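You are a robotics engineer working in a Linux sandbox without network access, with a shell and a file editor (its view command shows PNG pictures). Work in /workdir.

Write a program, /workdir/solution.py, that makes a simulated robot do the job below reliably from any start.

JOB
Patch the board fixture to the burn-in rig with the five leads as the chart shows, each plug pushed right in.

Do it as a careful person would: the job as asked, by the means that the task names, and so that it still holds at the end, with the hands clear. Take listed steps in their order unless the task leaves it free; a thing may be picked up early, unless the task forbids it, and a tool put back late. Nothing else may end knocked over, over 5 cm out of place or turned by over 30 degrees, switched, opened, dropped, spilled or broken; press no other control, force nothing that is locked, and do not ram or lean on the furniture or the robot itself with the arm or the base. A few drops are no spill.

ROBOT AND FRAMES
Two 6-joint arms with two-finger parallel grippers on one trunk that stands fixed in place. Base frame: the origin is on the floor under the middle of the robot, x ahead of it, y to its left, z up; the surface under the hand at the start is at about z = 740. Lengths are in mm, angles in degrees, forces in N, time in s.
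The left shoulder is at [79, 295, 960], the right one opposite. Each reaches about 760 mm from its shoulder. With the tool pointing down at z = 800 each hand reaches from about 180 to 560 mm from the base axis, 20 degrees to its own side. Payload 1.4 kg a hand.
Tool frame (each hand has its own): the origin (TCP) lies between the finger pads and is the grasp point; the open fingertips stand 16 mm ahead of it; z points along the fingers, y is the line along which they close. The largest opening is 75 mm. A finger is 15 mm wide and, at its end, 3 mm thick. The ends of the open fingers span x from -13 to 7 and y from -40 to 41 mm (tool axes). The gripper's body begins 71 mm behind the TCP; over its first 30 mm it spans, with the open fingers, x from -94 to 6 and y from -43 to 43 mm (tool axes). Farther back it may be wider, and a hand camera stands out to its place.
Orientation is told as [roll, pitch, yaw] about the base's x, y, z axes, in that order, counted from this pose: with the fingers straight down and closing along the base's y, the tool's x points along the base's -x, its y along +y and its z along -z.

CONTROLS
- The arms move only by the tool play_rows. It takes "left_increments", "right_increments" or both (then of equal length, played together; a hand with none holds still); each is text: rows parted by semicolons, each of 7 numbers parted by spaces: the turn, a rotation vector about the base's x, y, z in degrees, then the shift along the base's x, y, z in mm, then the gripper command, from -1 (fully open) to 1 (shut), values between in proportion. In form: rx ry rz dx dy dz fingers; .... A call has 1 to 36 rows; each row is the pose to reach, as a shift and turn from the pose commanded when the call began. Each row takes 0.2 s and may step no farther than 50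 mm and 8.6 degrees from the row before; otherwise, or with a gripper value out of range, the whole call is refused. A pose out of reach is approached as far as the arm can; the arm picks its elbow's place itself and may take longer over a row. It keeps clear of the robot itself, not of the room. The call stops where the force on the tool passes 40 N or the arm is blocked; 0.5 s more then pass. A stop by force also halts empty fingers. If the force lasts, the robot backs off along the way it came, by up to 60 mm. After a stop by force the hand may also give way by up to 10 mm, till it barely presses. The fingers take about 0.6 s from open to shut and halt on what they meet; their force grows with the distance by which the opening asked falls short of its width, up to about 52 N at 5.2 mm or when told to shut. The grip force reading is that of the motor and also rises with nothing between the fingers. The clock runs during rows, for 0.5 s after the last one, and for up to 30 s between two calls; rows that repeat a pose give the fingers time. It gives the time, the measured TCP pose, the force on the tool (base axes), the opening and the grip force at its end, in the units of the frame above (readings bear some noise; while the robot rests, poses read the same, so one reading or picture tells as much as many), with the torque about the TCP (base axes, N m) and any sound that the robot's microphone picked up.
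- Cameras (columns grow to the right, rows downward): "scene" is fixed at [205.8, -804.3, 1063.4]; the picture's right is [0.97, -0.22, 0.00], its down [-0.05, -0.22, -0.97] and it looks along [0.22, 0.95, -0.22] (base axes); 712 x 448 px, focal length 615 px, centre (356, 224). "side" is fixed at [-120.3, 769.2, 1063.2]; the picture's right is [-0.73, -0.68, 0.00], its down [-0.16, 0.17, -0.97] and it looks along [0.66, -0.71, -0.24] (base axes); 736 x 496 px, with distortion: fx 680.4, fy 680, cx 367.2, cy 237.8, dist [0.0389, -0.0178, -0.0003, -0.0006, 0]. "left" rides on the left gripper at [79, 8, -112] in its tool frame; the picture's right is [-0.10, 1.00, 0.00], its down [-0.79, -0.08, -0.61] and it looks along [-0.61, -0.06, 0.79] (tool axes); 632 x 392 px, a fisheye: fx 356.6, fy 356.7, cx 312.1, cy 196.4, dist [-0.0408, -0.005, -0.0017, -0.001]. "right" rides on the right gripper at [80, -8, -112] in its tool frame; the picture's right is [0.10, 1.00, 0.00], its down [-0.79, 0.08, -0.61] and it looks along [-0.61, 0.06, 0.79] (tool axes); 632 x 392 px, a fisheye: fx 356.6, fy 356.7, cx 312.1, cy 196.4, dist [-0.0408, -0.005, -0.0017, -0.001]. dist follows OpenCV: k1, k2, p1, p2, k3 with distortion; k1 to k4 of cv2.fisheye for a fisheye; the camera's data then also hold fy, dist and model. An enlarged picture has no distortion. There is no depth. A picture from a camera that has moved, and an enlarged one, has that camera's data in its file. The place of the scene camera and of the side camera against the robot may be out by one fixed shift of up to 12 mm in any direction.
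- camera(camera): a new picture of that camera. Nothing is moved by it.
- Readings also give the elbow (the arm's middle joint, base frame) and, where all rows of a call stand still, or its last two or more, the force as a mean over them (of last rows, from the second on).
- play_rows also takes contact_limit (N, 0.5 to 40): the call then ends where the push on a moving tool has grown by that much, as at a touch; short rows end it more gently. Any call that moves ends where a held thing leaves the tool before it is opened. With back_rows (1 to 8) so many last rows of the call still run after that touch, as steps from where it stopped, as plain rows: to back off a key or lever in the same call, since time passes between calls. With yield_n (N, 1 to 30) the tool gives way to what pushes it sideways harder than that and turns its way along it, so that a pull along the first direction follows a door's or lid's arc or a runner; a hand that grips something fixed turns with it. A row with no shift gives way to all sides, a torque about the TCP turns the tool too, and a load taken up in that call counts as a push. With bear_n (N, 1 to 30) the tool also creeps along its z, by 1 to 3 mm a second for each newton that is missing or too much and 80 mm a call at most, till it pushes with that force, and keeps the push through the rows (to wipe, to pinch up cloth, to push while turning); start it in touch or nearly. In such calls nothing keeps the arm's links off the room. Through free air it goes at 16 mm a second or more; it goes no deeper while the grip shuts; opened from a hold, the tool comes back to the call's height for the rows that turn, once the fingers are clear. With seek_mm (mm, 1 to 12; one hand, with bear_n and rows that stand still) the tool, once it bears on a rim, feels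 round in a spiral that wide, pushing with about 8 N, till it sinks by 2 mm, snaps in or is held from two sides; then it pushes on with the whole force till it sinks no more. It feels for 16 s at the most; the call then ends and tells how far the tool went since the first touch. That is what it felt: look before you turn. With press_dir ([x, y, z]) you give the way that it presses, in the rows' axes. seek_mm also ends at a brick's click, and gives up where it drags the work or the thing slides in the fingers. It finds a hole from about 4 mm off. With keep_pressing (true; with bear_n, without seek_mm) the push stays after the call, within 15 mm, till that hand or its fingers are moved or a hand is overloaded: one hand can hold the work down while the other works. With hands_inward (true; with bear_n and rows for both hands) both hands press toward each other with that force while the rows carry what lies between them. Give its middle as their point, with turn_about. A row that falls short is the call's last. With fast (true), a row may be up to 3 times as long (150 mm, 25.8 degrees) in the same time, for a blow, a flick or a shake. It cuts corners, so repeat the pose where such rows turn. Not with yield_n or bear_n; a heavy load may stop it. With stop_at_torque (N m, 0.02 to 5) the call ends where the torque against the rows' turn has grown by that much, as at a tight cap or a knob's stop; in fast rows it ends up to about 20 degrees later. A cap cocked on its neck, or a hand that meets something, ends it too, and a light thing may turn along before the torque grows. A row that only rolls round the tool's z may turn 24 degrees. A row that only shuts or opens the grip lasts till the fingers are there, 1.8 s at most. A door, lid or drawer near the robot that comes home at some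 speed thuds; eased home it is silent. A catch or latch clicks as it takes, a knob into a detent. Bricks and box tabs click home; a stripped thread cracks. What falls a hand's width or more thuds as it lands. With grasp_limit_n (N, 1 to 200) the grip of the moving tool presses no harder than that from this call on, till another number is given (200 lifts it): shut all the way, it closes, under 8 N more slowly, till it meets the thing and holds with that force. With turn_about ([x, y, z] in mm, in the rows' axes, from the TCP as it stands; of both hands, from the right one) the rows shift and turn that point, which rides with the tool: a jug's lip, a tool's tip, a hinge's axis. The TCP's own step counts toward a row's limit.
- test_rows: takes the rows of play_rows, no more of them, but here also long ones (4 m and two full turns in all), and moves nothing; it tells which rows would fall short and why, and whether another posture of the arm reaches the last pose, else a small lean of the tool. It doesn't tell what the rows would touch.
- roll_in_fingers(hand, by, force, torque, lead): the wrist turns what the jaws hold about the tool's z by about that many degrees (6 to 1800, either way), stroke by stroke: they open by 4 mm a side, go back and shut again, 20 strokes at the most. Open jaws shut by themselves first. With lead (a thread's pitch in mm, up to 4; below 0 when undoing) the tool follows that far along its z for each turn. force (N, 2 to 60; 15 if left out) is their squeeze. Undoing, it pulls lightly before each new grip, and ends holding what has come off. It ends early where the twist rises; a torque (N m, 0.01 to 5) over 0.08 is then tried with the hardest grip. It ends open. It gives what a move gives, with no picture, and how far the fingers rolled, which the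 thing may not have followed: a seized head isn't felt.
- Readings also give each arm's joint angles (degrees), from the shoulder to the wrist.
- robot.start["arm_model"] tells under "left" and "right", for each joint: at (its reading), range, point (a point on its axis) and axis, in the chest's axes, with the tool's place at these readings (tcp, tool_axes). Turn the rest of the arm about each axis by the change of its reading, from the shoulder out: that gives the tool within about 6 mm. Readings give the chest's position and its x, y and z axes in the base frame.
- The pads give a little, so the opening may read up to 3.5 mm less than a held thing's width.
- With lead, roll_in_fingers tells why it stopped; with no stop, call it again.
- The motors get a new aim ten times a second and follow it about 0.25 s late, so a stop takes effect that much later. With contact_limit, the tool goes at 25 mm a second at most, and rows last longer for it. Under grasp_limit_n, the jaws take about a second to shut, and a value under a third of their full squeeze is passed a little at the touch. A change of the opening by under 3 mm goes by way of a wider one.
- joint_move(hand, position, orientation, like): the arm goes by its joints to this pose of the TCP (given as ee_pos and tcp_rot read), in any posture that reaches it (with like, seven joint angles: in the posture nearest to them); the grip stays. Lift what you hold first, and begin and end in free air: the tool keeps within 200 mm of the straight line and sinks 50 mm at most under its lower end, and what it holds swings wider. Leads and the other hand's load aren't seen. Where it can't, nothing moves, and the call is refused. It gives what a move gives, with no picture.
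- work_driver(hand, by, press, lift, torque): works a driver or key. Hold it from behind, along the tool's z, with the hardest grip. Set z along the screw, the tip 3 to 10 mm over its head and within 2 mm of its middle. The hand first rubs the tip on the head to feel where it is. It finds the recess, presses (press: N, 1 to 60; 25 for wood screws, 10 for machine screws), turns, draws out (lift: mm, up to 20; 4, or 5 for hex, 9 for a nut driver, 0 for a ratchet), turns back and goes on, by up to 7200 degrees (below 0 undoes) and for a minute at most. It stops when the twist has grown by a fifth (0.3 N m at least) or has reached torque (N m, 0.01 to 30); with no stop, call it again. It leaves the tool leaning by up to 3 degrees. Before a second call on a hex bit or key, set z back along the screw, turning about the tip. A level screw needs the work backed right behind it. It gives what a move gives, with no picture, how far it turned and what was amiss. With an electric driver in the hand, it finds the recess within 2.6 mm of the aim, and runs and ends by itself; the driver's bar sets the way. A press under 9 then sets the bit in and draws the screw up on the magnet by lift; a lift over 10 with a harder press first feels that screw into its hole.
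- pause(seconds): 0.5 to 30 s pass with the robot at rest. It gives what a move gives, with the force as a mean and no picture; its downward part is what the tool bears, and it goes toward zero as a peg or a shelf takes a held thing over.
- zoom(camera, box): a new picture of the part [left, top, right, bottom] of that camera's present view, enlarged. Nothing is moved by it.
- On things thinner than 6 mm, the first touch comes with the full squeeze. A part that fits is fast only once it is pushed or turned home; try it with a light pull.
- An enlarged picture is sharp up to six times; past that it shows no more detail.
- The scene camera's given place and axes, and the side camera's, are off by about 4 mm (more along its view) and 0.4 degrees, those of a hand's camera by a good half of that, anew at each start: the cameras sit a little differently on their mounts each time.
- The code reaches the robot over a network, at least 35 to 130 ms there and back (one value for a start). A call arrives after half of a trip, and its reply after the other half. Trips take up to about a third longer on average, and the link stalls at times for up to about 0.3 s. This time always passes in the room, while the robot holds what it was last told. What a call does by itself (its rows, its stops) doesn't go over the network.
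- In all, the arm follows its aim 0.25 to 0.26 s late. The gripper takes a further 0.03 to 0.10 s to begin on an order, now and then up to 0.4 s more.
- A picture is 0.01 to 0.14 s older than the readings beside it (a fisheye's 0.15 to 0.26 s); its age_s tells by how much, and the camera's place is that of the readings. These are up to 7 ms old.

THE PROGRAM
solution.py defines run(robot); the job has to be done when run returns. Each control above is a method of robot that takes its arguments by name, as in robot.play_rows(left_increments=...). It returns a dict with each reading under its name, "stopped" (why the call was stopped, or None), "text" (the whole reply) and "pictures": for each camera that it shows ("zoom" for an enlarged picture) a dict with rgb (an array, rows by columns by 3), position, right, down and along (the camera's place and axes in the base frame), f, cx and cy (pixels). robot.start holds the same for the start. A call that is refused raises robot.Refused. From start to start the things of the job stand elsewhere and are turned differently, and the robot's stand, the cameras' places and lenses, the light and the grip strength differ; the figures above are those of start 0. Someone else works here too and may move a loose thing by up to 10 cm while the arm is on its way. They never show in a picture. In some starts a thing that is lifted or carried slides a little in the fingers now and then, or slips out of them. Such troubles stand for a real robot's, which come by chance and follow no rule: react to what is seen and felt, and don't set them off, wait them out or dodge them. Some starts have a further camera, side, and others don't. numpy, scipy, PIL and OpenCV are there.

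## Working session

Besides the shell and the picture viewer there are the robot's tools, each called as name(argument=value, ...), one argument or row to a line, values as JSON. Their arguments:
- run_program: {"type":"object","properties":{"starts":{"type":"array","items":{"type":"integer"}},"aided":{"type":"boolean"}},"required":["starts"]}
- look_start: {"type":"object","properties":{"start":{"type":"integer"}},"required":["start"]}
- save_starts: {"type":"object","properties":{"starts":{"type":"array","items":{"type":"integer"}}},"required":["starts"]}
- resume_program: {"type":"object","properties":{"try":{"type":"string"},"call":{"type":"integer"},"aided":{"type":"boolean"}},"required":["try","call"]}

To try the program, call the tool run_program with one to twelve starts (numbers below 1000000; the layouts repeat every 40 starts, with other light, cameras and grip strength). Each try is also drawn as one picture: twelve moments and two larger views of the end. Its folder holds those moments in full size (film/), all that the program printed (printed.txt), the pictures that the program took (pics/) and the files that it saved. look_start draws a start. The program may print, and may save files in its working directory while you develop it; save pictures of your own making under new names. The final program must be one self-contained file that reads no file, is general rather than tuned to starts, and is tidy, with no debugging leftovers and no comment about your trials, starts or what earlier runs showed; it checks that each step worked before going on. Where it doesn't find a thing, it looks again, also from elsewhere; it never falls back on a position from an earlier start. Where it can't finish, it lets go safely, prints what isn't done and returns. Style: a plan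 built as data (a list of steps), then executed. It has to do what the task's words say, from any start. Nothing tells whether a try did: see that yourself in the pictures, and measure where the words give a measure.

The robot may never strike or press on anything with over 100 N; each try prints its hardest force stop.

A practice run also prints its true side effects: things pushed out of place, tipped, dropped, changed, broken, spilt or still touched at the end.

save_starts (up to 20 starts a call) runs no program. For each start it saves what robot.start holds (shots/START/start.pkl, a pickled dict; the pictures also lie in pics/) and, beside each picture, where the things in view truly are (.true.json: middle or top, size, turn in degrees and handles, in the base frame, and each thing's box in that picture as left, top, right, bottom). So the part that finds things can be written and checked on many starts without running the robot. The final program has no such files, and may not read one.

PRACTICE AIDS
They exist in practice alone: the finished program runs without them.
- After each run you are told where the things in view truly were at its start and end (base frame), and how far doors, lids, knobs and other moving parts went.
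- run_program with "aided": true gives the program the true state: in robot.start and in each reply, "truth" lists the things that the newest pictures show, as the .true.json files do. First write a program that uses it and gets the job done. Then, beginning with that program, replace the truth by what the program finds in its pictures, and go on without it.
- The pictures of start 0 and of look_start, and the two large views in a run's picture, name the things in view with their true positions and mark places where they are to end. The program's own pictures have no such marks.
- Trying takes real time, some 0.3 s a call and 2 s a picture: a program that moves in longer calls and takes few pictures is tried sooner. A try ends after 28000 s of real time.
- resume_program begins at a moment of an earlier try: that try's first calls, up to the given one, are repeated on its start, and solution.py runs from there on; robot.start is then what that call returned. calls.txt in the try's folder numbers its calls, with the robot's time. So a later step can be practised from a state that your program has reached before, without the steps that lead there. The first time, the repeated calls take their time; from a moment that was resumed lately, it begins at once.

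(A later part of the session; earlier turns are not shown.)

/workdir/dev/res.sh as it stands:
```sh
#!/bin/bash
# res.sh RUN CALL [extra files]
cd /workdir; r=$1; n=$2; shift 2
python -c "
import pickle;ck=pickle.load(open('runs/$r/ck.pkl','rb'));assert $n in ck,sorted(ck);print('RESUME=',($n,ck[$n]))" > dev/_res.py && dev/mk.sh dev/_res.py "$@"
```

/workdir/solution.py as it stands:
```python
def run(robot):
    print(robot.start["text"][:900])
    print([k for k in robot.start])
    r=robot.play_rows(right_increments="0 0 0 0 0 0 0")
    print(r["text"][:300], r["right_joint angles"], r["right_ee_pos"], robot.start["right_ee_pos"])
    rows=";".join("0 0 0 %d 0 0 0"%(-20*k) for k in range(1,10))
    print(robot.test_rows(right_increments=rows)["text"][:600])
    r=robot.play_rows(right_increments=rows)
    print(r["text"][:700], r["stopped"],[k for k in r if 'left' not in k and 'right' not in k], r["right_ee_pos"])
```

```bash
cd /workdir; wc -l src/*.py; ls dev | head -80; cat res.sh; cat dev/mk.sh
```

```text
  153 src/a_geom.py
  271 src/b_arm.py
  200 src/c_board.py
  147 src/d_site.py
  122 src/e_plug.py
   67 src/f_chart.py
   57 src/g_search.py
  135 src/h_insert.py
  460 src/i_job.py
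   29 src/j_run.py
 1641 total
_res.py
an4.py
ba0.py
cal.pkl
cam.py
dbg.py
e1.py
e2.py
e3.py
e4.py
e5.py
e6.py
e7.py
ed.py
halt_rig.py
j0.py
j1.py
j2.py
kin.py
last_full.py
ld.py
lib0.py
m1.png
m2.png
mk.sh
mont.py
mot0.py
plot.py
res.sh
src_027
src_030
t1.py
t10.py
t11.py
t12.py
t13.py
t2.py
t3.py
t4.py
t5.py
t6.py
t7.py
t8.py
t9.py
u1.py
u10.py
u11.py
u12.py
u13.py
u2.py
u3.py
u4.py
u5.py
u6.py
u7.py
u8.py
u9.py
ut.py
v1.py
v2.py
w1.py
w2.py
w3.py
w4.py
w5.py
x1.py
x2.py
x3.py
x4.py
x5.py
x6.py
x_taut.py
y1.py
y2.py
y3.py
z1.py
z2.py
z3.py
z4.py
z5.py
#!/bin/bash
cd /workdir; cat src/[a-y]_*.py dev/dbg.py "$@" > solution.py; python -c "import solution"cat: res.sh: No such file or directory
```

```bash
cd /workdir; cat src/i_job.py
```

```text
# ---------------------------------------------------------------- the steps of the job

# Views, for the left hand: yaw, dip, distance, the target's pixels aside and above, and roll.
PANEL_VIEWS = ((0, 58, 390, 140, 55, -70), (10, 56, 310, -120, 45, 55), (30, 48, 400, 0, 100, 0),
               (0, 58, 310, 120, 45, -65), (5, 50, 330, 0, 95, 0), (-25, 50, 320, 0, 95, -20),
               (45, 48, 320, -110, 95, 0), (15, 38, 320, 110, 95, 0))
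CHART_VIEWS = ((-15, 30, 500, 140, 75, -30), (-30, 20, 500, -170, 15, 30))
# Places of the left hand from which it searches the table: x, y, z, yaw and slant.
SEARCH_PLACES = ((380, 150, 1000, 90, -20), (400, 250, 1000, 90, -20), (260, 200, 1000, 0, 0),
                 (380, 400, 1000, -90, -20), (400, 100, 990, -90, -10), (520, 400, 970, -90, -20))
# Ways to take a lying plug, with their costs: the pin's angle to the fingers and the hand's lean to the side.
GRIPS = {(angle, lean): cost + (lean / 14) ** 2 for lean in range(-24, 25, 8)
         for angle, cost in ((SLANT, 0), (75, 2), (90, 2.2), (105, 2.6), (-90, 3), (-70, 3.4), (-110, 3.4))}
TAUT = 345.0    # from the bend of the cable at one plug to the middle of the other
HANGING_SEARCHES = ((range(-8, 9, 4), (0,)), (range(-52, 53, 4), (-54, -38, -20, 0, 20, 38, 54)))
# Points of the gripper's body, of the wrist and of the camera, in the tool.
HAND_POINTS = np.array([[x, y, -71] for x in (6, -44, -94) for y in (-43, 0, 43)]
                       + [[x, y, -190] for x in (0, -88) for y in (-40, 40)]
                       + [[x, y, z] for x in (65, 92) for y in (-20, 20) for z in (-100, -125)]
                       + [[x, y, -20] for x in (6, -32) for y in (-24, 24)])


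class Lead:
    """A line of the chart and how far the work on it has got."""

    def __init__(self, colour, rig_socket, fixture_socket):
        self.colour, self.sockets = colour, {"rig": rig_socket, "fixture": fixture_socket}
        self.seated = set()

    def open_ends(self):
        return [end for end in self.sockets if end not in self.seated]


class Job:
    """The steps. Each one does what is still missing of it, so any can be repeated after a trouble."""

    def __init__(self, robot):
        self.body = Body(robot)
        self.bench, self.arms = Bench(self.body), self.body.arms
        self.panels = {"rig": self.bench.rig, "fixture": self.bench.fixture}
        self.leads, self.hands = [], {}
        self.missed = []    # the tool's poses at the grasps that have failed since the last good one
        # For each hand, a lying plug and a grip that it is known to reach.
        self.places = {arm: (lying([400, arm.side * 320, TABLE + Plug.HALF], -90 * arm.side), (SLANT, 0))
                       for arm in self.arms}

    def holders(self):
        return [arm for arm in self.arms if arm.plug]

    @staticmethod
    def parked(*arms):
        return {arm: Pose([230, arm.side * 370, 1030], slanted(0, 30)) for arm in arms}

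    def park(self, *arms):
        self.body.travel(self.parked(*arms))

    def visit(self, arm, pose):
        """Takes the hand to a pose for a look, if it is within reach."""
        within = arm.room(pose) > 3
        if within:
            self.body.travel({arm: pose})
        return within

    # ---- getting to know the bench

    def survey(self):
        """Find the sockets"""
        body, bench = self.body, self.bench
        if self.hands:
            return
        for arm in self.arms:
            arm.opening = WIDE_OPEN
        self.park(*self.arms)
        for arm in self.arms:
            set_mount(arm, body.look(arm))
            arm.opening = 0
        for arm in self.arms * 2:
            if bench.count(arm) < 5:
                for yaw, *view in PANEL_VIEWS:
                    area = bench.corners(10 if bench.count(arm) > 1 else 30) if bench.fixture.pose else None
                    middle = np.array([490, 15, FIXTURE_TOP]) if area is None else area.mean(0)
                    if self.visit(arm, viewpoint(arm, middle, heading(middle - arm.points[0]) + arm.side * yaw, *view)):
                        bench.sight(arm, body.look(arm, area))
                self.park(arm)
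        if min(map(bench.count, self.arms)) < 2:
            raise Trouble("the fixture and the rig were not found")
        self.hands = dict(zip(self.panels, sorted(self.arms, key=lambda a: -a.side * bench.fixture.pose.p[1])))

    def read(self):
        """Read the chart"""
        fixture = self.bench.fixture.pose
        if self.leads:
            return
        for shift, arm in itertools.product((0, 80, -80), self.arms):
            middle = fixture.out([CHART_FOOT + 80, shift, 85])
            for yaw, *view in CHART_VIEWS:
                if self.visit(arm, viewpoint(arm, middle, heading(fixture.R[:, 0]) + arm.side * yaw, *view)):
                    reading = read_chart(self.body.look(arm), *self.bench.panels)
                    if reading:
                        lines, self.bench.chart = reading
                        # The hand at the rig works toward itself, so that no plug stands under it.
                        lines.sort(key=lambda line: self.hands["rig"].side * line[1])
                        self.leads = [Lead(*line) for line in lines]
                        return self.park(arm)
            self.park(arm)
        raise Trouble("the chart could not be read")

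    # ---- picking a lead up

    def sight_lying(self, arm, plug, colour, reach, ends=(0,)):
        """A close look at a lying plug: its pose and how clear it is, or None if none of that colour is there."""
        view, fits = self.body.look(arm, plug.out(np.outer([-30 - reach, 30 + reach], UP))), []
        for dips, rolls in (((0,), (0,)), ((-26, -13, 0, 13, 26), (0, 30, 60))):
            poses = [view.pose.inverse() @ Pose(plug.p, rot((end + turn) * UP) @ plug.R @ rot([dip, 0, 0]) @ rot(roll * UP))
                     for end, turn, dip, roll in itertools.product(ends, range(-9, 10, 3), dips, rolls)]
            poses = [Pose(pose.p + depth * unit(pose.p), pose.R) for pose in poses for depth in (0, -reach, reach)]
            pose, share, score = best_fit(view, poses, reach, (5, 5, 5, 1, 3, 1 + max(rolls) / 10))
            pin = view.pose.R @ pose.R[:, 2] * [1, 1, len(dips) > 1 or abs(plug.R[2, 2]) > 0.01]
            found = Pose(view.pose.out(pose.p), plug_axes(pin, UP))
            if share > 0.4 and share + score > 1 and plug_colour(view, view.pose.inverse() @ found) == colour:
                fits.append((found, share + score - 0.1 * (len(dips) > 1)))
                if share + score > 1.25:
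                    break
        return max(fits, key=lambda fit: fit[1], default=None)

    def plugs_in_sight(self, arm, colour, near=None):
        guesses = plug_guesses(self.body.look(arm), colour, self.bench, near)[:5]
        plugs = (self.sight_lying(arm, lying(guess.p, heading(guess.R[:, 2])), colour, 14, (0, 180)) for guess in guesses)
        return list(itertools.islice(filter(None, plugs), 2))

    def search(self, colour):
        """Looks from one place after another till a plug of this colour is seen that can be taken."""
        for (x, y, z, yaw, slant), arm in itertools.product(SEARCH_PLACES, self.arms):
            arm.opening = 0
            self.body.travel({arm: Pose([x, arm.side * y, z], slanted(arm.side * yaw, slant)),
                              **self.parked(self.body.other(arm))})
            choice = self.choose_grasp(self.plugs_in_sight(arm, colour), self.arms)
            if choice:
                if choice[0] is not arm:
                    self.park(arm)
                return choice
        raise Trouble(f"no {colour} plug was found within reach")

    def choose_grasp(self, plugs, arms):
        """The handiest way to take one of the plugs, as (arm, plug, grip); None if there is none."""
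        options, bench = [], self.bench
        for arm, (plug, clearness), (grip, cost) in itertools.product(arms, plugs, GRIPS.items()):
            tool = self.over(plug, grip, 0)
            cost += 8 * max(1.3 - clearness, 0) + sum(1.5 * (norm(tool.p - miss.p) < 25) + (tool.distance(miss) < 60)
                                                      for miss in self.missed)
            points = tool.out(HAND_POINTS) + (max(bench.height(plug.p) + Plug.HALF, plug.p[2] - 6) - plug.p[2]) * UP
            if (points[:, 2] - bench.height(points, 12)).min() > 8 and not bench.in_chart(points, 24).any():
                room = min(arm.room(tool), arm.room(self.over(plug, grip, 45)))
                if room > 6:
                    options.append((cost - min(room, 18) / 12 - arm.side * plug.p[1] / 2000, len(options), arm, plug, grip))
        return min(options)[2:] if options else None

    @staticmethod
    def over(plug, grip, height):
        """The tool's pose this high over the grasp of a lying plug, such that the fingers don't hide the plug."""
        (angle, lean), pin = grip, plug.R[:, 2]
        up = rot(lean * pin) @ UP
        back = min(0.9 * height, 55) if 0 < angle < 80 and height > 30 else 0
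        return grasp(plug, np.sign(angle) * np.cross(pin, up), angle).moved(height * up - back * pin)

    def hover(self, arm, plug, grip):
        """Takes the hand high over a grasp, keeping the plug in view where the wrist cannot turn so far."""
        tool = self.over(plug, grip, 120)
        seen = tool.into(plug.p)
        for _ in range(4):
            axes = arm.true_tool(arm.roughly(tool) + arm.droop).R
            tool = Pose(plug.p - axes @ seen, axes)
        self.body.travel({arm: tool.moved(max(940 - tool.p[2], 0) * UP)}, {arm: tool})

    def pick(self, colour):
        body, (arm, plug, grip) = self.body, self.search(colour)
        arm.opening = 0
        try:
            for _ in range(3):
                self.hover(arm, plug, grip)
                before = self.over(plug, grip, 0)
                choice = self.choose_grasp(self.plugs_in_sight(arm, colour, plug.p), [arm])
                if not choice:
                    raise Trouble(f"the {colour} plug is no longer there")
                _, plug, grip = choice
                if before.distance(self.over(plug, grip, 0)) < 100:
                    break
            arm.opening = 30
            body.travel({arm: self.over(plug, grip, 75)})
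            for height, reach, step in ((45, 16, 15), (20, 7, 8)):
                body.move(arm, self.over(plug, grip, height), step=step, settle=True)
                sight = self.sight_lying(arm, plug, colour, reach)
                if sight:
                    plug = sight[0]
                elif height > 20 or not self.missed:
                    raise Trouble(f"the {colour} plug is no longer there")
            body.creep(arm, self.over(plug, grip, 0))
            self.close_on(arm, arm.pose.inverse() @ plug)
        except Trouble:
            self.missed.append(self.over(plug, grip, 0))
            raise
        self.missed, self.places[arm] = [], (plug, grip)
        body.move(arm, self.over(plug, grip, 30), step=12)
        body.travel({arm: self.over(plug, grip, 30).moved(100 * UP)})

    def close_on(self, arm, plug):
        """Grips the plug that lies at about this pose in the tool, and sees how it is held."""
        self.body.fingers(arm, 0)
        if not NARROWEST_HOLD < arm.width < 17:
            self.body.fingers(arm, 30)
            raise Trouble("the fingers missed the plug")
        view = self.body.look(arm, (arm.pose @ plug).out(np.outer([-38, 38], UP)))
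        found, share = find_in_hand(arm, view, plug, 6)
        arm.plug = found if share > 0.4 else plug

    def take_standing(self, arm, plug, looks, parts=None):
        """Closes in on a free plug from its x side, with a look before each move, and grips it."""
        for back, above, reach in looks:
            self.body.move(arm, self.before(plug, back, above), step=15, settle=True)
            found, eye = self.sight_standing(arm, plug, reach, [((-4, 0, 4), (0,))], parts)
            plug = Pose(found.p, plug_axes(seen_axis(plug.R[:, 2], [(found, eye)]), plug.R[:, 1]))
        self.close_on(arm, arm.pose.inverse() @ plug)

    @staticmethod
    def before(plug, back, above):
        return plug @ Pose([back, 0, -above]) @ held_pose(SLANT).inverse()

    def sight_standing(self, arm, plug, reach, searches, parts=None):
        """A close look at a free plug: its pose, and the place of the camera.

        The searches, as turns in the picture and out of it, are tried till one gives a clear match.
        """
        view = self.body.look(arm, plug.out(np.outer([-32 - reach, 32 + reach], UP)))
        guess, fits = view.pose.inverse() @ plug, []
        ray, aside = unit(guess.p), unit(np.cross(guess.p, guess.R[:, 2]))
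        for turns, dips in searches:
            poses = [Pose(guess.p + depth * min(0.7 * reach, 16) * ray,
                          rot(turn * ray) @ rot(dip * aside) @ guess.R @ rot([0, 0, roll]))
                     for turn, dip, depth, roll in itertools.product(turns, dips, (-1, 0, 1), (0, 30, 60))]
            fits.append(best_fit(view, poses, reach, (5, 5, 5, 2, 2, 10), parts))
            pose, share, score = max(fits, key=lambda fit: fit[1] + fit[2])
            if share + score > 1.4:
                break
        if share < 0.4 or share + score < 0.95:
            raise Trouble("the plug is not where it should be")
        return view.pose @ pose, view.pose.p

    def fetch(self, lead):
        """Pick up the {} lead"""
        if not lead.seated:
            if not self.holders():
                self.pick(lead.colour)
        elif not all(holds_well(self.hands[end]) for end in lead.open_ends()):
            self.unplug(lead, *lead.seated)

    def unplug(self, lead, end):
        """Draws the one seated plug out again, so that the other one can be taken anew."""
        for other in self.holders():
            self.body.move(other, self.waiting(lead, 60))
        arm = self.regrip(lead, end)
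        joints = arm.reach(arm.pose.moved(8 * UP), arm.joints)
        self.body.play({arm: [arm.pushing(joints, arm.plug.p, force * UP) for force in range(16)]}, pressing=True)
        lead.seated.clear()
        self.body.move(arm, arm.pose.moved(70 * UP), step=15)

    def regrip(self, lead, end):
        """Takes hold of a plug that stands in its socket."""
        arm, yaw = self.hands[end], self.approach_yaw(lead, end)
        plug = Pose(self.panels[end].socket(lead.sockets[end]) + Plug.FRONT * UP, plug_axes(-UP, level(yaw + 90)))
        arm.opening = 26
        self.body.travel({arm: grasp(plug, level(yaw + 90)).moved(150 * UP - 70 * level(yaw))})
        self.take_standing(arm, plug, ((50, 35, 10), (25, 12, 6), (0, 0, 4)), Plug.ABOVE_PANEL)
        return arm

    # ---- getting both plugs into the hands

    @staticmethod
    def hanging_pose(arm):
        """The tool's pose for letting the lead hang in front of the other hand."""
        axes = slanted(-115 * arm.side, -20)
        axes = rot(-65 * arm.side * axes @ held_pose(SLANT).R[:, 2]) @ axes
        bow = axes @ (held_pose(SLANT).R[:, 2] - arm.plug.R[:, 2]) * 55
        return Pose([350 - bow[0] / 2, arm.side * 110, 1200 - bow[2] / 2], axes)

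    @staticmethod
    def hanging_end(tool, plug):
        """Where the free plug comes to hang."""
        return (tool @ plug).out(-60 * UP) + [15, 0, -317]

    def carrying(self, middle=0.0):
        return {arm: upright(held_pose(SLANT), np.array([370, middle + arm.side * 85, 1000]), -30 * arm.side)
                for arm in self.arms}

    def share(self, lead):
        """Take the plugs of the {} lead in both hands"""
        for _ in range(4):
            if lead.seated or all(map(holds_well, self.arms)):
                return
            top = max(self.holders(), key=holds_well)
            self.hang(top)
            self.take_hanging(top)
        raise Trouble("the plugs could not be taken properly")

    @staticmethod
    def facing(point, yaw):
        """The tool's pose for a look at a hanging plug."""
        return Pose(point - 125 * level(yaw) + 60 * UP, slanted(yaw, SLANT))

    def stretching(self, top):
        """Poses at which the other hand holds its plug in line with the cable, slack and taut, and near plumb."""
        low, options = self.body.other(top), []
        angle, root = held_angle(low), (self.hanging_pose(top) @ top.plug).out(-35 * UP)
        for yaw, more in itertools.product(range(60, 111, 10), (5, 15, 25)):
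            across = level(yaw * top.side + 90)
            axes = plug_axes(rot((max(abs(angle) - 60, 0) + more) * across) @ -UP, across)
            poses = [grasp(Pose(root + length * axes[:, 2], axes), np.sign(angle) * across, angle)
                     for length in (TAUT - 55, TAUT)]
            options.append((min(20, *map(low.room, poses)) - more / 4 - yaw / 100, poses))
        return max(options, key=lambda option: option[0])[1]

    def hang(self, top):
        """Lets the lead hang from this hand alone. A bend stays in the cable, so it is drawn straight first."""
        body, low, hang = self.body, self.body.other(top), self.hanging_pose(top)
        ready = self.facing(self.hanging_end(hang, top.plug), 95 * top.side).moved([-30, -top.side * 70, 30])
        if low.plug:
            slack, taut = self.stretching(top)
            body.together(self.carrying())
            body.travel({top: hang, low: slack})
            body.move(low, taut, step=8)
            body.fingers(low, 50)
            body.travel({low: taut.moved(-70 * taut.R[:, 2])}, {low: ready.moved([0, -top.side * 60, 40])})
        elif top.pose.distance(hang) > 50:
            aside = np.array([30, top.side * np.clip(top.side * top.pose.p[1] - 60, 0, 150), 0])
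            body.travel({top: Pose(hang.p + 1.3 * aside - 170 * UP, slanted(0, 10))},
                        {top: hang.moved(aside), low: ready}, {top: hang})

    def take_hanging(self, top):
        """Takes the free plug; if it hangs aslant toward the hand, the lead is turned first."""
        low, middle = self.body.other(top), self.hanging_end(top.pose, top.plug)
        for _ in range(3):
            middle, pin = self.find_hanging(low, middle)
            plug = self.choose_side(low, middle, pin)
            if plug:
                if norm(unrot(self.before(plug, 0, 0).R @ low.pose.R.T)) > 30:
                    self.body.travel({low: self.before(plug, 100, 50)})
                return self.take_standing(low, plug, ((55, 25, 16), (25, 8, 6), (0, 0, 4)))
            for turn in (30, -30, 50, -50, 70, -70, 90, -90):
                turned = swung(top.aimed, np.r_[0, 0, 0, turn * UP], middle)
                if top.room(turned) > 8 and self.choose_side(low, middle, rot(0.8 * turn * UP) @ pin):
                    self.body.move(top, turned)
                    break
        raise Trouble("the plug hangs out of reach")

    def find_hanging(self, arm, middle):
        """The middle and the pin's direction of a plug that hangs about here, from two looks that agree."""
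        arm.opening, sights = 30, []
        for yaw in (95, 50, 72, 28, 105):
            self.body.travel({arm: self.facing(middle, -yaw * arm.side)})
            self.body.call("pause", seconds=1.5)
            with contextlib.suppress(Trouble):
                sights.append(self.sight_standing(arm, Pose(middle, plug_axes(-UP, level(0))), 40, HANGING_SEARCHES))
            for pair in itertools.combinations(sights, 2):
                if agree(*pair):
                    return seen_middle(pair), seen_axis(sum(plug.R[:, 2] for plug, _ in pair), pair)
        raise Trouble("the hanging plug was not found")

    def choose_side(self, arm, middle, pin):
        """The hanging plug's pose with x toward the handiest side that is clear of the cable, or None."""
        cable, usual = np.linspace(middle - 45 * pin, middle + 200 * UP - 15 * pin, 30), slanted(-55 * arm.side, SLANT)
        for roll in sorted(range(-120, 121, 8), key=abs):
            plug = Pose(middle, plug_axes(pin, usual[:, 1]) @ rot(roll * UP))
            tools = self.before(plug, 0, 0), self.before(plug, 55, 25)
            in_the_way = (np.abs(tools[0].into(cable) - [0, 0, -150]) < [101, 52, 87]).all(1).any()
            if not in_the_way and tools[0].out(HAND_POINTS)[:, 2].min() > 815 and min(map(arm.room, tools)) > 10:
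                return plug
        return None

    # ---- plugging in

    def approach_yaw(self, lead, end):
        """The heading of the hand at a socket: from its own side, as its reach allows."""
        arm, socket = self.hands[end], self.panels[end].socket(lead.sockets[end])
        yaws = [heading(self.bench.fixture.pose.R[:, 0]) - arm.side * turn
                for turn in ((45, 38, 30) if end == "rig" else (20, 28, 36, 45))]
        return max(yaws, key=lambda yaw: min(15, *(arm.room(upright(held_pose(SLANT), socket + z * UP, yaw))
                                                   for z in (-18, 60))))

    def waiting(self, lead, height):
        """Where the fixture's hand keeps its plug while the other hand is at the rig."""
        arm, fixture = self.hands["fixture"], self.bench.fixture.pose
        across = fixture.into(self.bench.rig.socket(lead.sockets["rig"]))[1] + arm.side * 60
        return upright(held_pose(SLANT), fixture.out([-45, across, height]), self.approach_yaw(lead, "fixture"))

    def connect_rig(self, lead):
        """Plug the {} lead into the rig"""
        if "rig" not in lead.seated:
            arm, socket = self.hands["rig"], self.bench.rig.socket(lead.sockets["rig"])
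            self.body.together(self.carrying((socket[1] + self.waiting(lead, 0).p[1]) / 6), *(
                {arm: upright(arm.plug, socket + height * UP, self.approach_yaw(lead, "rig")),
                 self.hands["fixture"]: self.waiting(lead, height)} for height in (165, 48)))
            self.seat(lead, "rig")

    def connect_fixture(self, lead):
        """Plug the {} lead into the fixture"""
        if "fixture" not in lead.seated:
            arm, panel = self.hands["fixture"], self.bench.fixture
            before = panel.socket(lead.sockets["fixture"]) + panel.pose.R @ [-45, 0, 50]
            self.body.move(arm, upright(arm.plug, before, self.approach_yaw(lead, "fixture")))
            self.seat(lead, "fixture")

    def seat(self, lead, end):
        arm = self.hands[end]
        Insertion(self.body, arm, self.panels[end], lead.sockets[end], self.approach_yaw(lead, end)).run()
        lead.seated.add(end)
        self.release(arm)

    # ---- letting go

    def release(self, arm):
        self.body.play({arm: [arm.reach(arm.pose, arm.joints)] * 3})
        self.body.fingers(arm, 26)
        self.withdraw(arm)

    def withdraw(self, arm):
        """Backs an empty hand out along its fingers, lifts it and parks it."""
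        tool = arm.aimed
        if tool.p[2] < 915:
            self.body.move(arm, tool.moved(-45 * tool.R[:, 2]), step=12)
            self.body.travel({arm: tool.moved(-105 * tool.R[:, 2] + 60 * UP)})
        self.park(arm)

    def recover(self):
        """Brings about a state from which the steps can go on."""
        for arm in self.arms:
            if not arm.plug:
                self.withdraw(arm)
            elif arm.pose.p[2] < 860:
                self.body.travel({arm: arm.aimed.moved(45 * UP)})
        self.body.find_aims()

    def put_down(self, lead):
        """Put down what is still held of the {} lead"""
        for arm in self.holders():
            if lead.seated:
                low = upright(held_pose(SLANT), self.bench.fixture.pose.out([-40, 0, 12]), -20 * arm.side)
                self.body.travel({arm: low.moved(80 * UP)}, {arm: low})
            elif len(self.holders()) == 2:
                self.body.together(self.carrying())
            else:
                plug, grip = self.places[arm]
                low, behind = self.over(plug, grip, 20), -level(heading(plug.R[:, 2]))
                self.body.travel({arm: Pose([380, arm.side * 260, 1120], slanted(0, 30))},
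                                 *({arm: low.moved(height * (UP + 0.4 * behind))} for height in (320, 200, 100, 40)))
                self.body.move(arm, low, step=12)
            self.release(arm)

    def let_go(self, lead):
        """Let go of the {} lead"""
        for arm in self.holders():
            self.release(arm)
```

```bash
cd /workdir; cat src/a_geom.py src/b_arm.py
```

```text
import contextlib
import itertools

import cv2
import numpy as np
from scipy import ndimage
from scipy.optimize import least_squares
from scipy.spatial.transform import Rotation

HANDS = ("left", "right")
UP = np.array([0.0, 0.0, 1.0])
TOOL_DOWN = np.diag([-1.0, 1.0, -1.0])


class Trouble(Exception):
    """A step did not work out."""


# ---------------------------------------------------------------- geometry

def rot(vector):
    """Matrix of a rotation vector in degrees."""
    return cv2.Rodrigues(np.radians(np.asarray(vector, float)))[0]


def unrot(matrix):
    return Rotation.from_matrix(matrix).as_rotvec(degrees=True)


def unit(vector):
    vector = np.asarray(vector, float)
    return vector / np.maximum(np.linalg.norm(vector, axis=-1, keepdims=True), 1e-9)


def norm(vector):
    return float(np.linalg.norm(vector))


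def wrap(angle):
    return (angle + 180.0) % 360.0 - 180.0


def heading(vector):
    return float(np.degrees(np.arctan2(vector[1], vector[0])))


def level(yaw):
    return rot([0, 0, yaw])[:, 0]


def slanted(yaw, slant):
    """Tool axes with the fingers raised by slant from straight down toward yaw."""
    return rot([0, 0, yaw]) @ rot([0, -slant, 0]) @ TOOL_DOWN


class Pose:
    """A frame: its origin p and its axes R (as columns) in the parent frame."""

    def __init__(self, p=(0, 0, 0), R=np.eye(3)):
        self.p, self.R = np.array(p, float), np.array(R, float)

    def __matmul__(self, other):
        return Pose(self.p + self.R @ other.p, self.R @ other.R)

    def inverse(self):
        return Pose(-self.R.T @ self.p, self.R.T)

    def out(self, points):
        return np.asarray(points, float) @ self.R.T + self.p

    def into(self, points):
        return (np.asarray(points, float) - self.p) @ self.R

    def moved(self, shift, turn=(0, 0, 0)):
        return Pose(self.p + shift, rot(turn) @ self.R)

    def toward(self, other, share):
        return self.moved(share * (other.p - self.p), share * unrot(other.R @ self.R.T))

    def distance(self, other):
        """The length of the way to another pose, a degree of turn counting as 4.5 mm."""
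        return max(norm(other.p - self.p), 4.5 * norm(unrot(other.R @ self.R.T)))


class View:
    """A picture with its lens and the camera's pose."""

    def __init__(self, picture):
        axes = np.array([picture["right"], picture["down"], picture["along"]], float).T
        self.told = self.pose = Pose(picture["position"], Rotation.from_matrix(axes).as_matrix())
        self.focal = np.array([picture["f"], picture.get("fy", picture["f"])], float)
        self.centre = np.array([picture["cx"], picture["cy"]], float)
        self.dist = np.array(picture["dist"], float) if picture.get("model") == "fisheye" else None
        self.rgb = np.ascontiguousarray(picture["rgb"])
        self.size = np.array(self.rgb.shape[1::-1])
        self.clear = np.ones(self.rgb.shape[:2], np.uint8)      # 0 where the gripper is in the way

    def _bend(self, angle):
        return 1 + sum(k * angle ** (2 * i + 2) for i, k in enumerate(self.dist))

    def pixels(self, local):
        """Pixels of points given in the camera's frame."""
        flat, depth = local[..., :2], local[..., 2:]
        if self.dist is None:
            return flat / np.maximum(depth, 1e-3) * self.focal + self.centre
        radius = np.maximum(np.linalg.norm(flat, axis=-1, keepdims=True), 1e-9)
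        angle = np.minimum(np.arctan2(radius, depth), 1.5)
        return flat / radius * angle * self._bend(angle) * self.focal + self.centre

    def project(self, points):
        return self.pixels(self.pose.into(points))

    def rays(self, pixels):
        """Unit directions of pixels in the camera's frame."""
        flat = (np.asarray(pixels, float) - self.centre) / self.focal
        if self.dist is None:
            return unit(np.concatenate([flat, np.ones_like(flat[..., :1])], -1))
        angle = radius = np.linalg.norm(flat, axis=-1, keepdims=True)
        for _ in range(6):
            angle = radius / self._bend(angle)
        return np.concatenate([unit(flat) * np.sin(angle), np.cos(angle)], -1)

    def on_height(self, pixels, z):
        ray = self.rays(pixels) @ self.pose.R.T
        return self.pose.p + ray * (z - self.pose.p[2]) / np.minimum(ray[..., 2:], -1e-3)

    def inside(self, pixels, margin=2):
        return ((pixels > margin) & (pixels < self.size - margin)).all(-1)

    def shows(self, pixels, margin=2):
        columns, rows = np.moveaxis(np.clip(pixels, 0, self.size - 1).astype(int), -1, 0)
        return self.inside(pixels, margin) & (self.clear[rows, columns] > 0)

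    def smooth(self, sigma):
        return cv2.GaussianBlur(self.rgb.astype(np.float32), (0, 0), sigma)

    def flattened(self, plane, rows, columns):
        """The picture as a map of a frame's x-y plane, where it shows that, and the map's points."""
        grid = np.meshgrid(rows, columns, [0.0], indexing="ij")
        points = plane.out(np.stack(grid, -1)[:, :, 0])
        pixels = self.project(points)
        visible = self.shows(pixels) & (self.pose.into(points)[..., 2] > 20)
        return sample(self.smooth(0.5), pixels), visible, points


def sample(image, pixels):
    """Values of an image at fractional pixels."""
    pixels = np.asarray(pixels, np.float32) - 0.5
    grid = pixels.reshape(-1, pixels.shape[-2], 2)
    values = cv2.remap(image, grid, None, cv2.INTER_LINEAR, borderMode=cv2.BORDER_REPLICATE)
    return values.reshape(pixels.shape[:-1] + image.shape[2:])


# ---------------------------------------------------------------- arms

JOINT_STIFFNESS = np.array([80.0, 80.0, 80.0, 10.0, 10.0, 10.0])   # N m per radian
SHAKE = np.array([0.45, 0.75, -0.95, 1.1, -0.85, 0.7])             # degrees lost to friction
WIDE_OPEN, NARROWEST_HOLD = 75.0, 9.3


class Arm:
    """Kinematics of one arm, its last readings and the pose it was last told."""

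    REAL_JOINTS = [0, 1, 3, 4, 5, 6]
    # Errors in degrees: six joint offsets, and sag per N m of the large and the wrist joints.
    ERROR_PRIOR = np.r_[np.zeros(6), 0.1, 0.3]
    ERROR_SPREAD = np.r_[[2.5] * 6, 0.04, 0.15]

    def __init__(self, start, name):
        model = start["arm_model"][name]
        chest = Pose(start["chest position"], np.array(start["chest axes"]).T)
        self.name, self.side = name, 1 if name == "left" else -1
        self.zero = np.array(model["at"])[self.REAL_JOINTS]
        self.limits = np.array(model["range"])[self.REAL_JOINTS]
        self.points = chest.out(model["point"])[self.REAL_JOINTS]
        self.axes = unit(np.array(model["axis"])[self.REAL_JOINTS] @ chest.R.T)
        tool_axes = Rotation.from_matrix(np.array(model["tool_axes"]).T).as_matrix()
        self.home = chest @ Pose(model["tcp"], tool_axes)
        self.wrist = self.home.into(self.points[5]) * [1, 1, 0] + self.home.into(self.points[4]) * UP
        self.limits[2, 0] += 18     # keeps the elbow from stretching out
        self.read(start)
        self.aim, self.opening = self.joints, WIDE_OPEN
        self.fisheye = View(start["pictures"][name])
        self.mount = self.told_mount = self.told.inverse() @ self.fisheye.told
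        self.errors, self.droop = self.ERROR_PRIOR.copy(), np.zeros(6)
        self.plug = None    # the pose in the tool of the plug that the hand holds
        self.misses = 0     # how often it has failed to go in with this grip

    def read(self, reply):
        turn = Rotation.from_euler("xyz", reply[self.name + "_tcp_rot"], degrees=True)
        self.told = Pose(reply[self.name + "_ee_pos"], turn.as_matrix() @ TOOL_DOWN)
        self.joints = self.solve(self.told, np.array(reply[self.name + "_joint angles"])[self.REAL_JOINTS])[0]
        self.width = reply[self.name + "_width"]
        self.force = np.array(reply.get(self.name + "_mean force", reply[self.name + "_ft_force"]))

    def chain(self, joints):
        """The tool's pose, and a point and the axis of each joint."""
        R, t, points, axes = np.eye(3), np.zeros(3), [], []
        for point, axis, angle in zip(self.points, self.axes, joints - self.zero):
            points.append(R @ point + t)
            axes.append(R @ axis)
            R = R @ rot(axis * angle)
            t = points[-1] - R @ point
        return Pose(t, R) @ self.home, np.array(points), np.array(axes)

    def tool(self, joints):
        return self.chain(joints)[0]

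    def solve(self, pose, joints=None):
        """Joint angles for a pose and the room left to the nearest limit (below 0: no reach)."""
        if joints is None:
            yaw = heading(pose.out(self.wrist) - self.points[0])
            pitch, swing, roll = Rotation.from_matrix(rot([0, 0, -yaw]) @ pose.R @ TOOL_DOWN).as_euler("YXZ", True)
            joints = [-self.side * yaw, 20, 100, wrap(pitch + 60), 90 + self.side * swing, self.side * roll]
        joints = np.array(joints, float)
        for _ in range(40):
            tool, points, axes = self.chain(joints)
            miss = np.r_[pose.p - tool.p, 200 * np.radians(unrot(pose.R @ tool.R.T))]
            if norm(miss) < 0.03:
                return joints, min((joints - self.limits[:, 0]).min(),
                                   (self.limits[:, 1] - joints).min())
            jac = np.c_[np.cross(axes, tool.p - points), 200 * axes].T
            step = np.degrees(np.linalg.solve(jac.T @ jac + 30 * np.eye(6), jac.T @ miss))
            joints += step * min(1, 25 / max(np.abs(step).max(), 1e-9))
        return joints, -norm(miss)

    def weight_torques(self, joints):
        """Rough torques of the links' weight, in two columns: large joints and wrist joints."""
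        tool, points, axes = self.chain(joints)
        loads = ((1, 14, points[1:3].mean(0)), (2, 10, points[2:4].mean(0)), (4, 7, points[4]),
                 (5, 9, tool.out([-44, 0, -110])))
        torques = np.zeros(6)
        for last, weight, centre in loads:
            torques[:last + 1] -= weight * np.cross(axes, centre - points)[:last + 1, 2] / 1000
        return torques[:, None] * np.repeat(np.eye(2), 3, 0)

    def bend(self, joints):
        """How far the joints truly stand from their readings."""
        return self.errors[:6] + self.weight_torques(joints) @ self.errors[6:]

    def true_tool(self, joints):
        return self.tool(joints + self.bend(joints))

    def room(self, pose):
        return self.solve(pose)[1]

    def reach(self, pose, near):
        """The aim at which the tool truly rests at this pose."""
        joints, room = self.solve(pose, near)
        aim = joints - self.bend(joints) - self.droop
        if room < -5 or (aim < self.limits[:, 0]).any() or (aim > self.limits[:, 1]).any():
            raise Trouble(f"the {self.name} hand cannot reach {pose.p.round()}")
        return aim

    def roughly(self, pose):
        """An aim for a pose in free air, drawn in and turned as far as the joints need to be at ease."""
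        inward = unit((self.points[0] - pose.p) * [1, 1, 0])
        for distance in range(0, 240, 12):
            joints = self.solve(pose.moved(distance * inward))[0]
            aim = joints - self.bend(joints) - self.droop
            if aim[2] > self.limits[2, 0] + 12:
                return np.clip(aim, self.limits[:, 0] + 6, self.limits[:, 1] - 6)
        raise Trouble(f"the {self.name} hand cannot reach {pose.p.round()}")

    @property
    def pose(self):
        return self.true_tool(self.joints)

    @property
    def aimed(self):
        return self.true_tool(self.aim + self.droop)

    def gripper(self):
        """Corners, in the tool, of convex pieces that cover the fingers and the gripper's body."""
        tip = np.array([[6, 0, 17], [6, 4, 17], [-13, 0, 17], [6, 10, -14], [-30, 0, -14]])
        root = np.array([[6, 0, -14], [6, 10, -14], [-30, 0, -14], [6, 32, -71], [-94, 0, -71]])
        body = np.array([[x, y, z] for x in (8, -94) for y in (-46, 46) for z in (-66, -80)])
        return [(part + [0, self.width / 2, 0]) * [1, s, 1] for part in (tip, root) for s in (1, -1)] + [body]

    def pushing(self, joints, point, force):
        """The aim at which the soft joints make a point of the tool exert a force."""
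        tool, points, axes = self.chain(joints)
        torques = np.cross(axes, tool.out(point) - points) @ force / 1000
        return joints + np.degrees(torques / JOINT_STIFFNESS)


class Body:
    """Moves the arms along joint paths and takes pictures."""

    def __init__(self, robot):
        self.robot, self.heard = robot, ""
        self.arms = [Arm(robot.start, name) for name in HANDS]

    def other(self, arm):
        return self.arms[arm is self.arms[0]]

    def _rows(self, before, after):
        """Splits a step of both arms' joints till it fits into rows."""
        for arm, a, b in zip(self.arms, before, after):
            start, end = arm.tool(a), arm.tool(b)
            if norm(end.p - start.p) > 47 or norm(unrot(end.R @ start.R.T)) > 8 or norm(b - a) > 12:
                middle = (before + after) / 2
                return self._rows(before, middle) + self._rows(middle, after)
        return [after]

    def play(self, paths, pressing=False):
        """Plays joint paths {arm: [joints, ...]} together; an arm that is pressing may end up blocked."""
        count = max(len(path) for path in paths.values())
        full = [[arm.aim] + list(paths.get(arm, [])) for arm in self.arms]
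        steps = np.array([path + path[-1:] * (count + 1 - len(path)) for path in full]).swapaxes(0, 1)
        rows = [row for a, b in zip(steps, steps[1:]) for row in self._rows(a, b)]
        for first in range(0, len(rows), 36):
            texts = {}
            for i, arm in enumerate(self.arms):
                if arm in paths:
                    base, lines = arm.tool(arm.aim), []
                    for row in rows[first:first + 36]:
                        arm.aim, tool = row[i], arm.tool(row[i])
                        numbers = (*unrot(tool.R @ base.R.T), *(tool.p - base.p), 1 - 2 * arm.opening / WIDE_OPEN)
                        lines.append(" ".join(f"{n:.3f}" for n in numbers))
                    texts[arm.name + "_increments"] = ";".join(lines)
            reply = self.call("play_rows", **texts)
            stopped = reply["stopped"] or next((key for key in reply if "out of reach" in key), None)
            for arm in self.arms:
                if stopped:
                    arm.aim = arm.joints
                if arm.plug and arm.width < NARROWEST_HOLD:
                    arm.plug, stopped = None, f"the {arm.name} hand lost its plug"
            if stopped and pressing and "blocked" in stopped:
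                return
            if stopped:
                raise Trouble(stopped)

    def call(self, control, **arguments):
        reply = getattr(self.robot, control)(**arguments)
        for arm in self.arms:
            arm.read(reply)
        self.heard += str(reply.get("heard", ""))
        return reply

    @staticmethod
    def settling(joints, size=1.0):
        """A dying shake that works the joints' friction off."""
        return Body.shaken([joints] * 10, size * np.linspace(1.3, 0.7, 10)) + [joints, joints]

    @staticmethod
    def shaken(path, sizes):
        swings = np.array(path) + np.outer(sizes * (-1) ** np.arange(len(path)), SHAKE)
        return list(np.repeat(swings, 2, 0))

    @staticmethod
    def line(arm, *poses, step=30.0):
        """The joint path along straight lines from the present aim through the poses."""
        start, joints, path = arm.aimed, arm.aim, []
        for pose in poses:
            count = int(start.distance(pose) / step) + 1
            for k in range(count):
                joints = arm.reach(start.toward(pose, (k + 1) / count), joints)
                path.append(joints)
            start = pose
        return path

    def move(self, arm, *poses, step=30.0, settle=False):
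        path = self.line(arm, *poses, step=step)
        self.play({arm: path + (self.settling(path[-1]) if settle else path[-1:])})
        if settle:
            arm.droop += 0.45 * (np.clip(arm.joints - arm.aim, -0.8, 0.8) - arm.droop)

    def find_aims(self):
        """Learns anew which poses the resting arms have been told, as a call that fell short leaves that unsure."""
        self.play({arm: self.settling(arm.aim) for arm in self.arms})
        for arm in self.arms:
            arm.aim = arm.joints - arm.droop

    def creep(self, arm, pose):
        """Goes a short way slowly, shaking the friction off all along."""
        path = self.line(arm, pose, step=3)
        self.play({arm: self.shaken(path, 0.9) + self.settling(path[-1], 0.85)[8:]})

    def travel(self, *stations):
        """Takes the hands through free air by their joints, to each station {arm: pose} in turn."""
        paths = {arm: [arm.aim] for station in stations for arm in station}
        for station in stations + ({}, {}):
            for arm, path in paths.items():
                path.append(arm.roughly(station[arm]) if arm in station else path[-1])
        self.play({arm: path[1:] for arm, path in paths.items()})

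    def together(self, *stations, step=30.0):
        """Takes both hands along straight lines to each station {arm: pose} in turn."""
        paths, starts = {arm: [arm.aim] for arm in self.arms}, {arm: arm.aimed for arm in self.arms}
        for goals in stations:
            count = int(max(starts[arm].distance(goals[arm]) for arm in goals) / step) + 1
            for k, arm in itertools.product(range(count), self.arms):
                paths[arm].append(arm.reach(starts[arm].toward(goals[arm], (k + 1) / count), paths[arm][-1]))
            starts = goals
        self.play({arm: path[1:] + path[-1:] for arm, path in paths.items()})

    def fingers(self, arm, opening):
        arm.opening, arm.plug, arm.misses = opening, None, 0
        self.play({arm: [arm.aim] * 5})

    def picture(self, name, box=None):
        if box is None:
            return self.robot.camera(camera=name)["pictures"][name]
        return self.robot.zoom(camera=name, box=box)["pictures"]["zoom"]

    def look(self, arm, points=None):
        """A picture of the hand's camera, enlarged round these points if there are any."""
        box, frame = None, arm.fisheye.size
        if points is not None:
            pixels = np.clip(arm.fisheye.pixels((arm.pose @ arm.mount).into(points)), 0, frame)
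            half = max(np.ptp(pixels, axis=0).max() / 2, 40)
            if half < 165:
                middle = np.clip((pixels.max(0) + pixels.min(0)) / 2, half, frame - half)
                box = [int(edge) for edge in (*(middle - half), *(middle + half))]
        view = View(self.picture(arm.name, box))
        arm.joints = arm.solve(view.told @ arm.told_mount.inverse(), arm.joints)[0]
        view.pose = arm.pose @ arm.mount
        for part in arm.gripper():
            corners = view.pixels(arm.mount.into(part)).astype(np.int32)
            cv2.fillConvexPoly(view.clear, cv2.convexHull(corners), 0)
        return view
```

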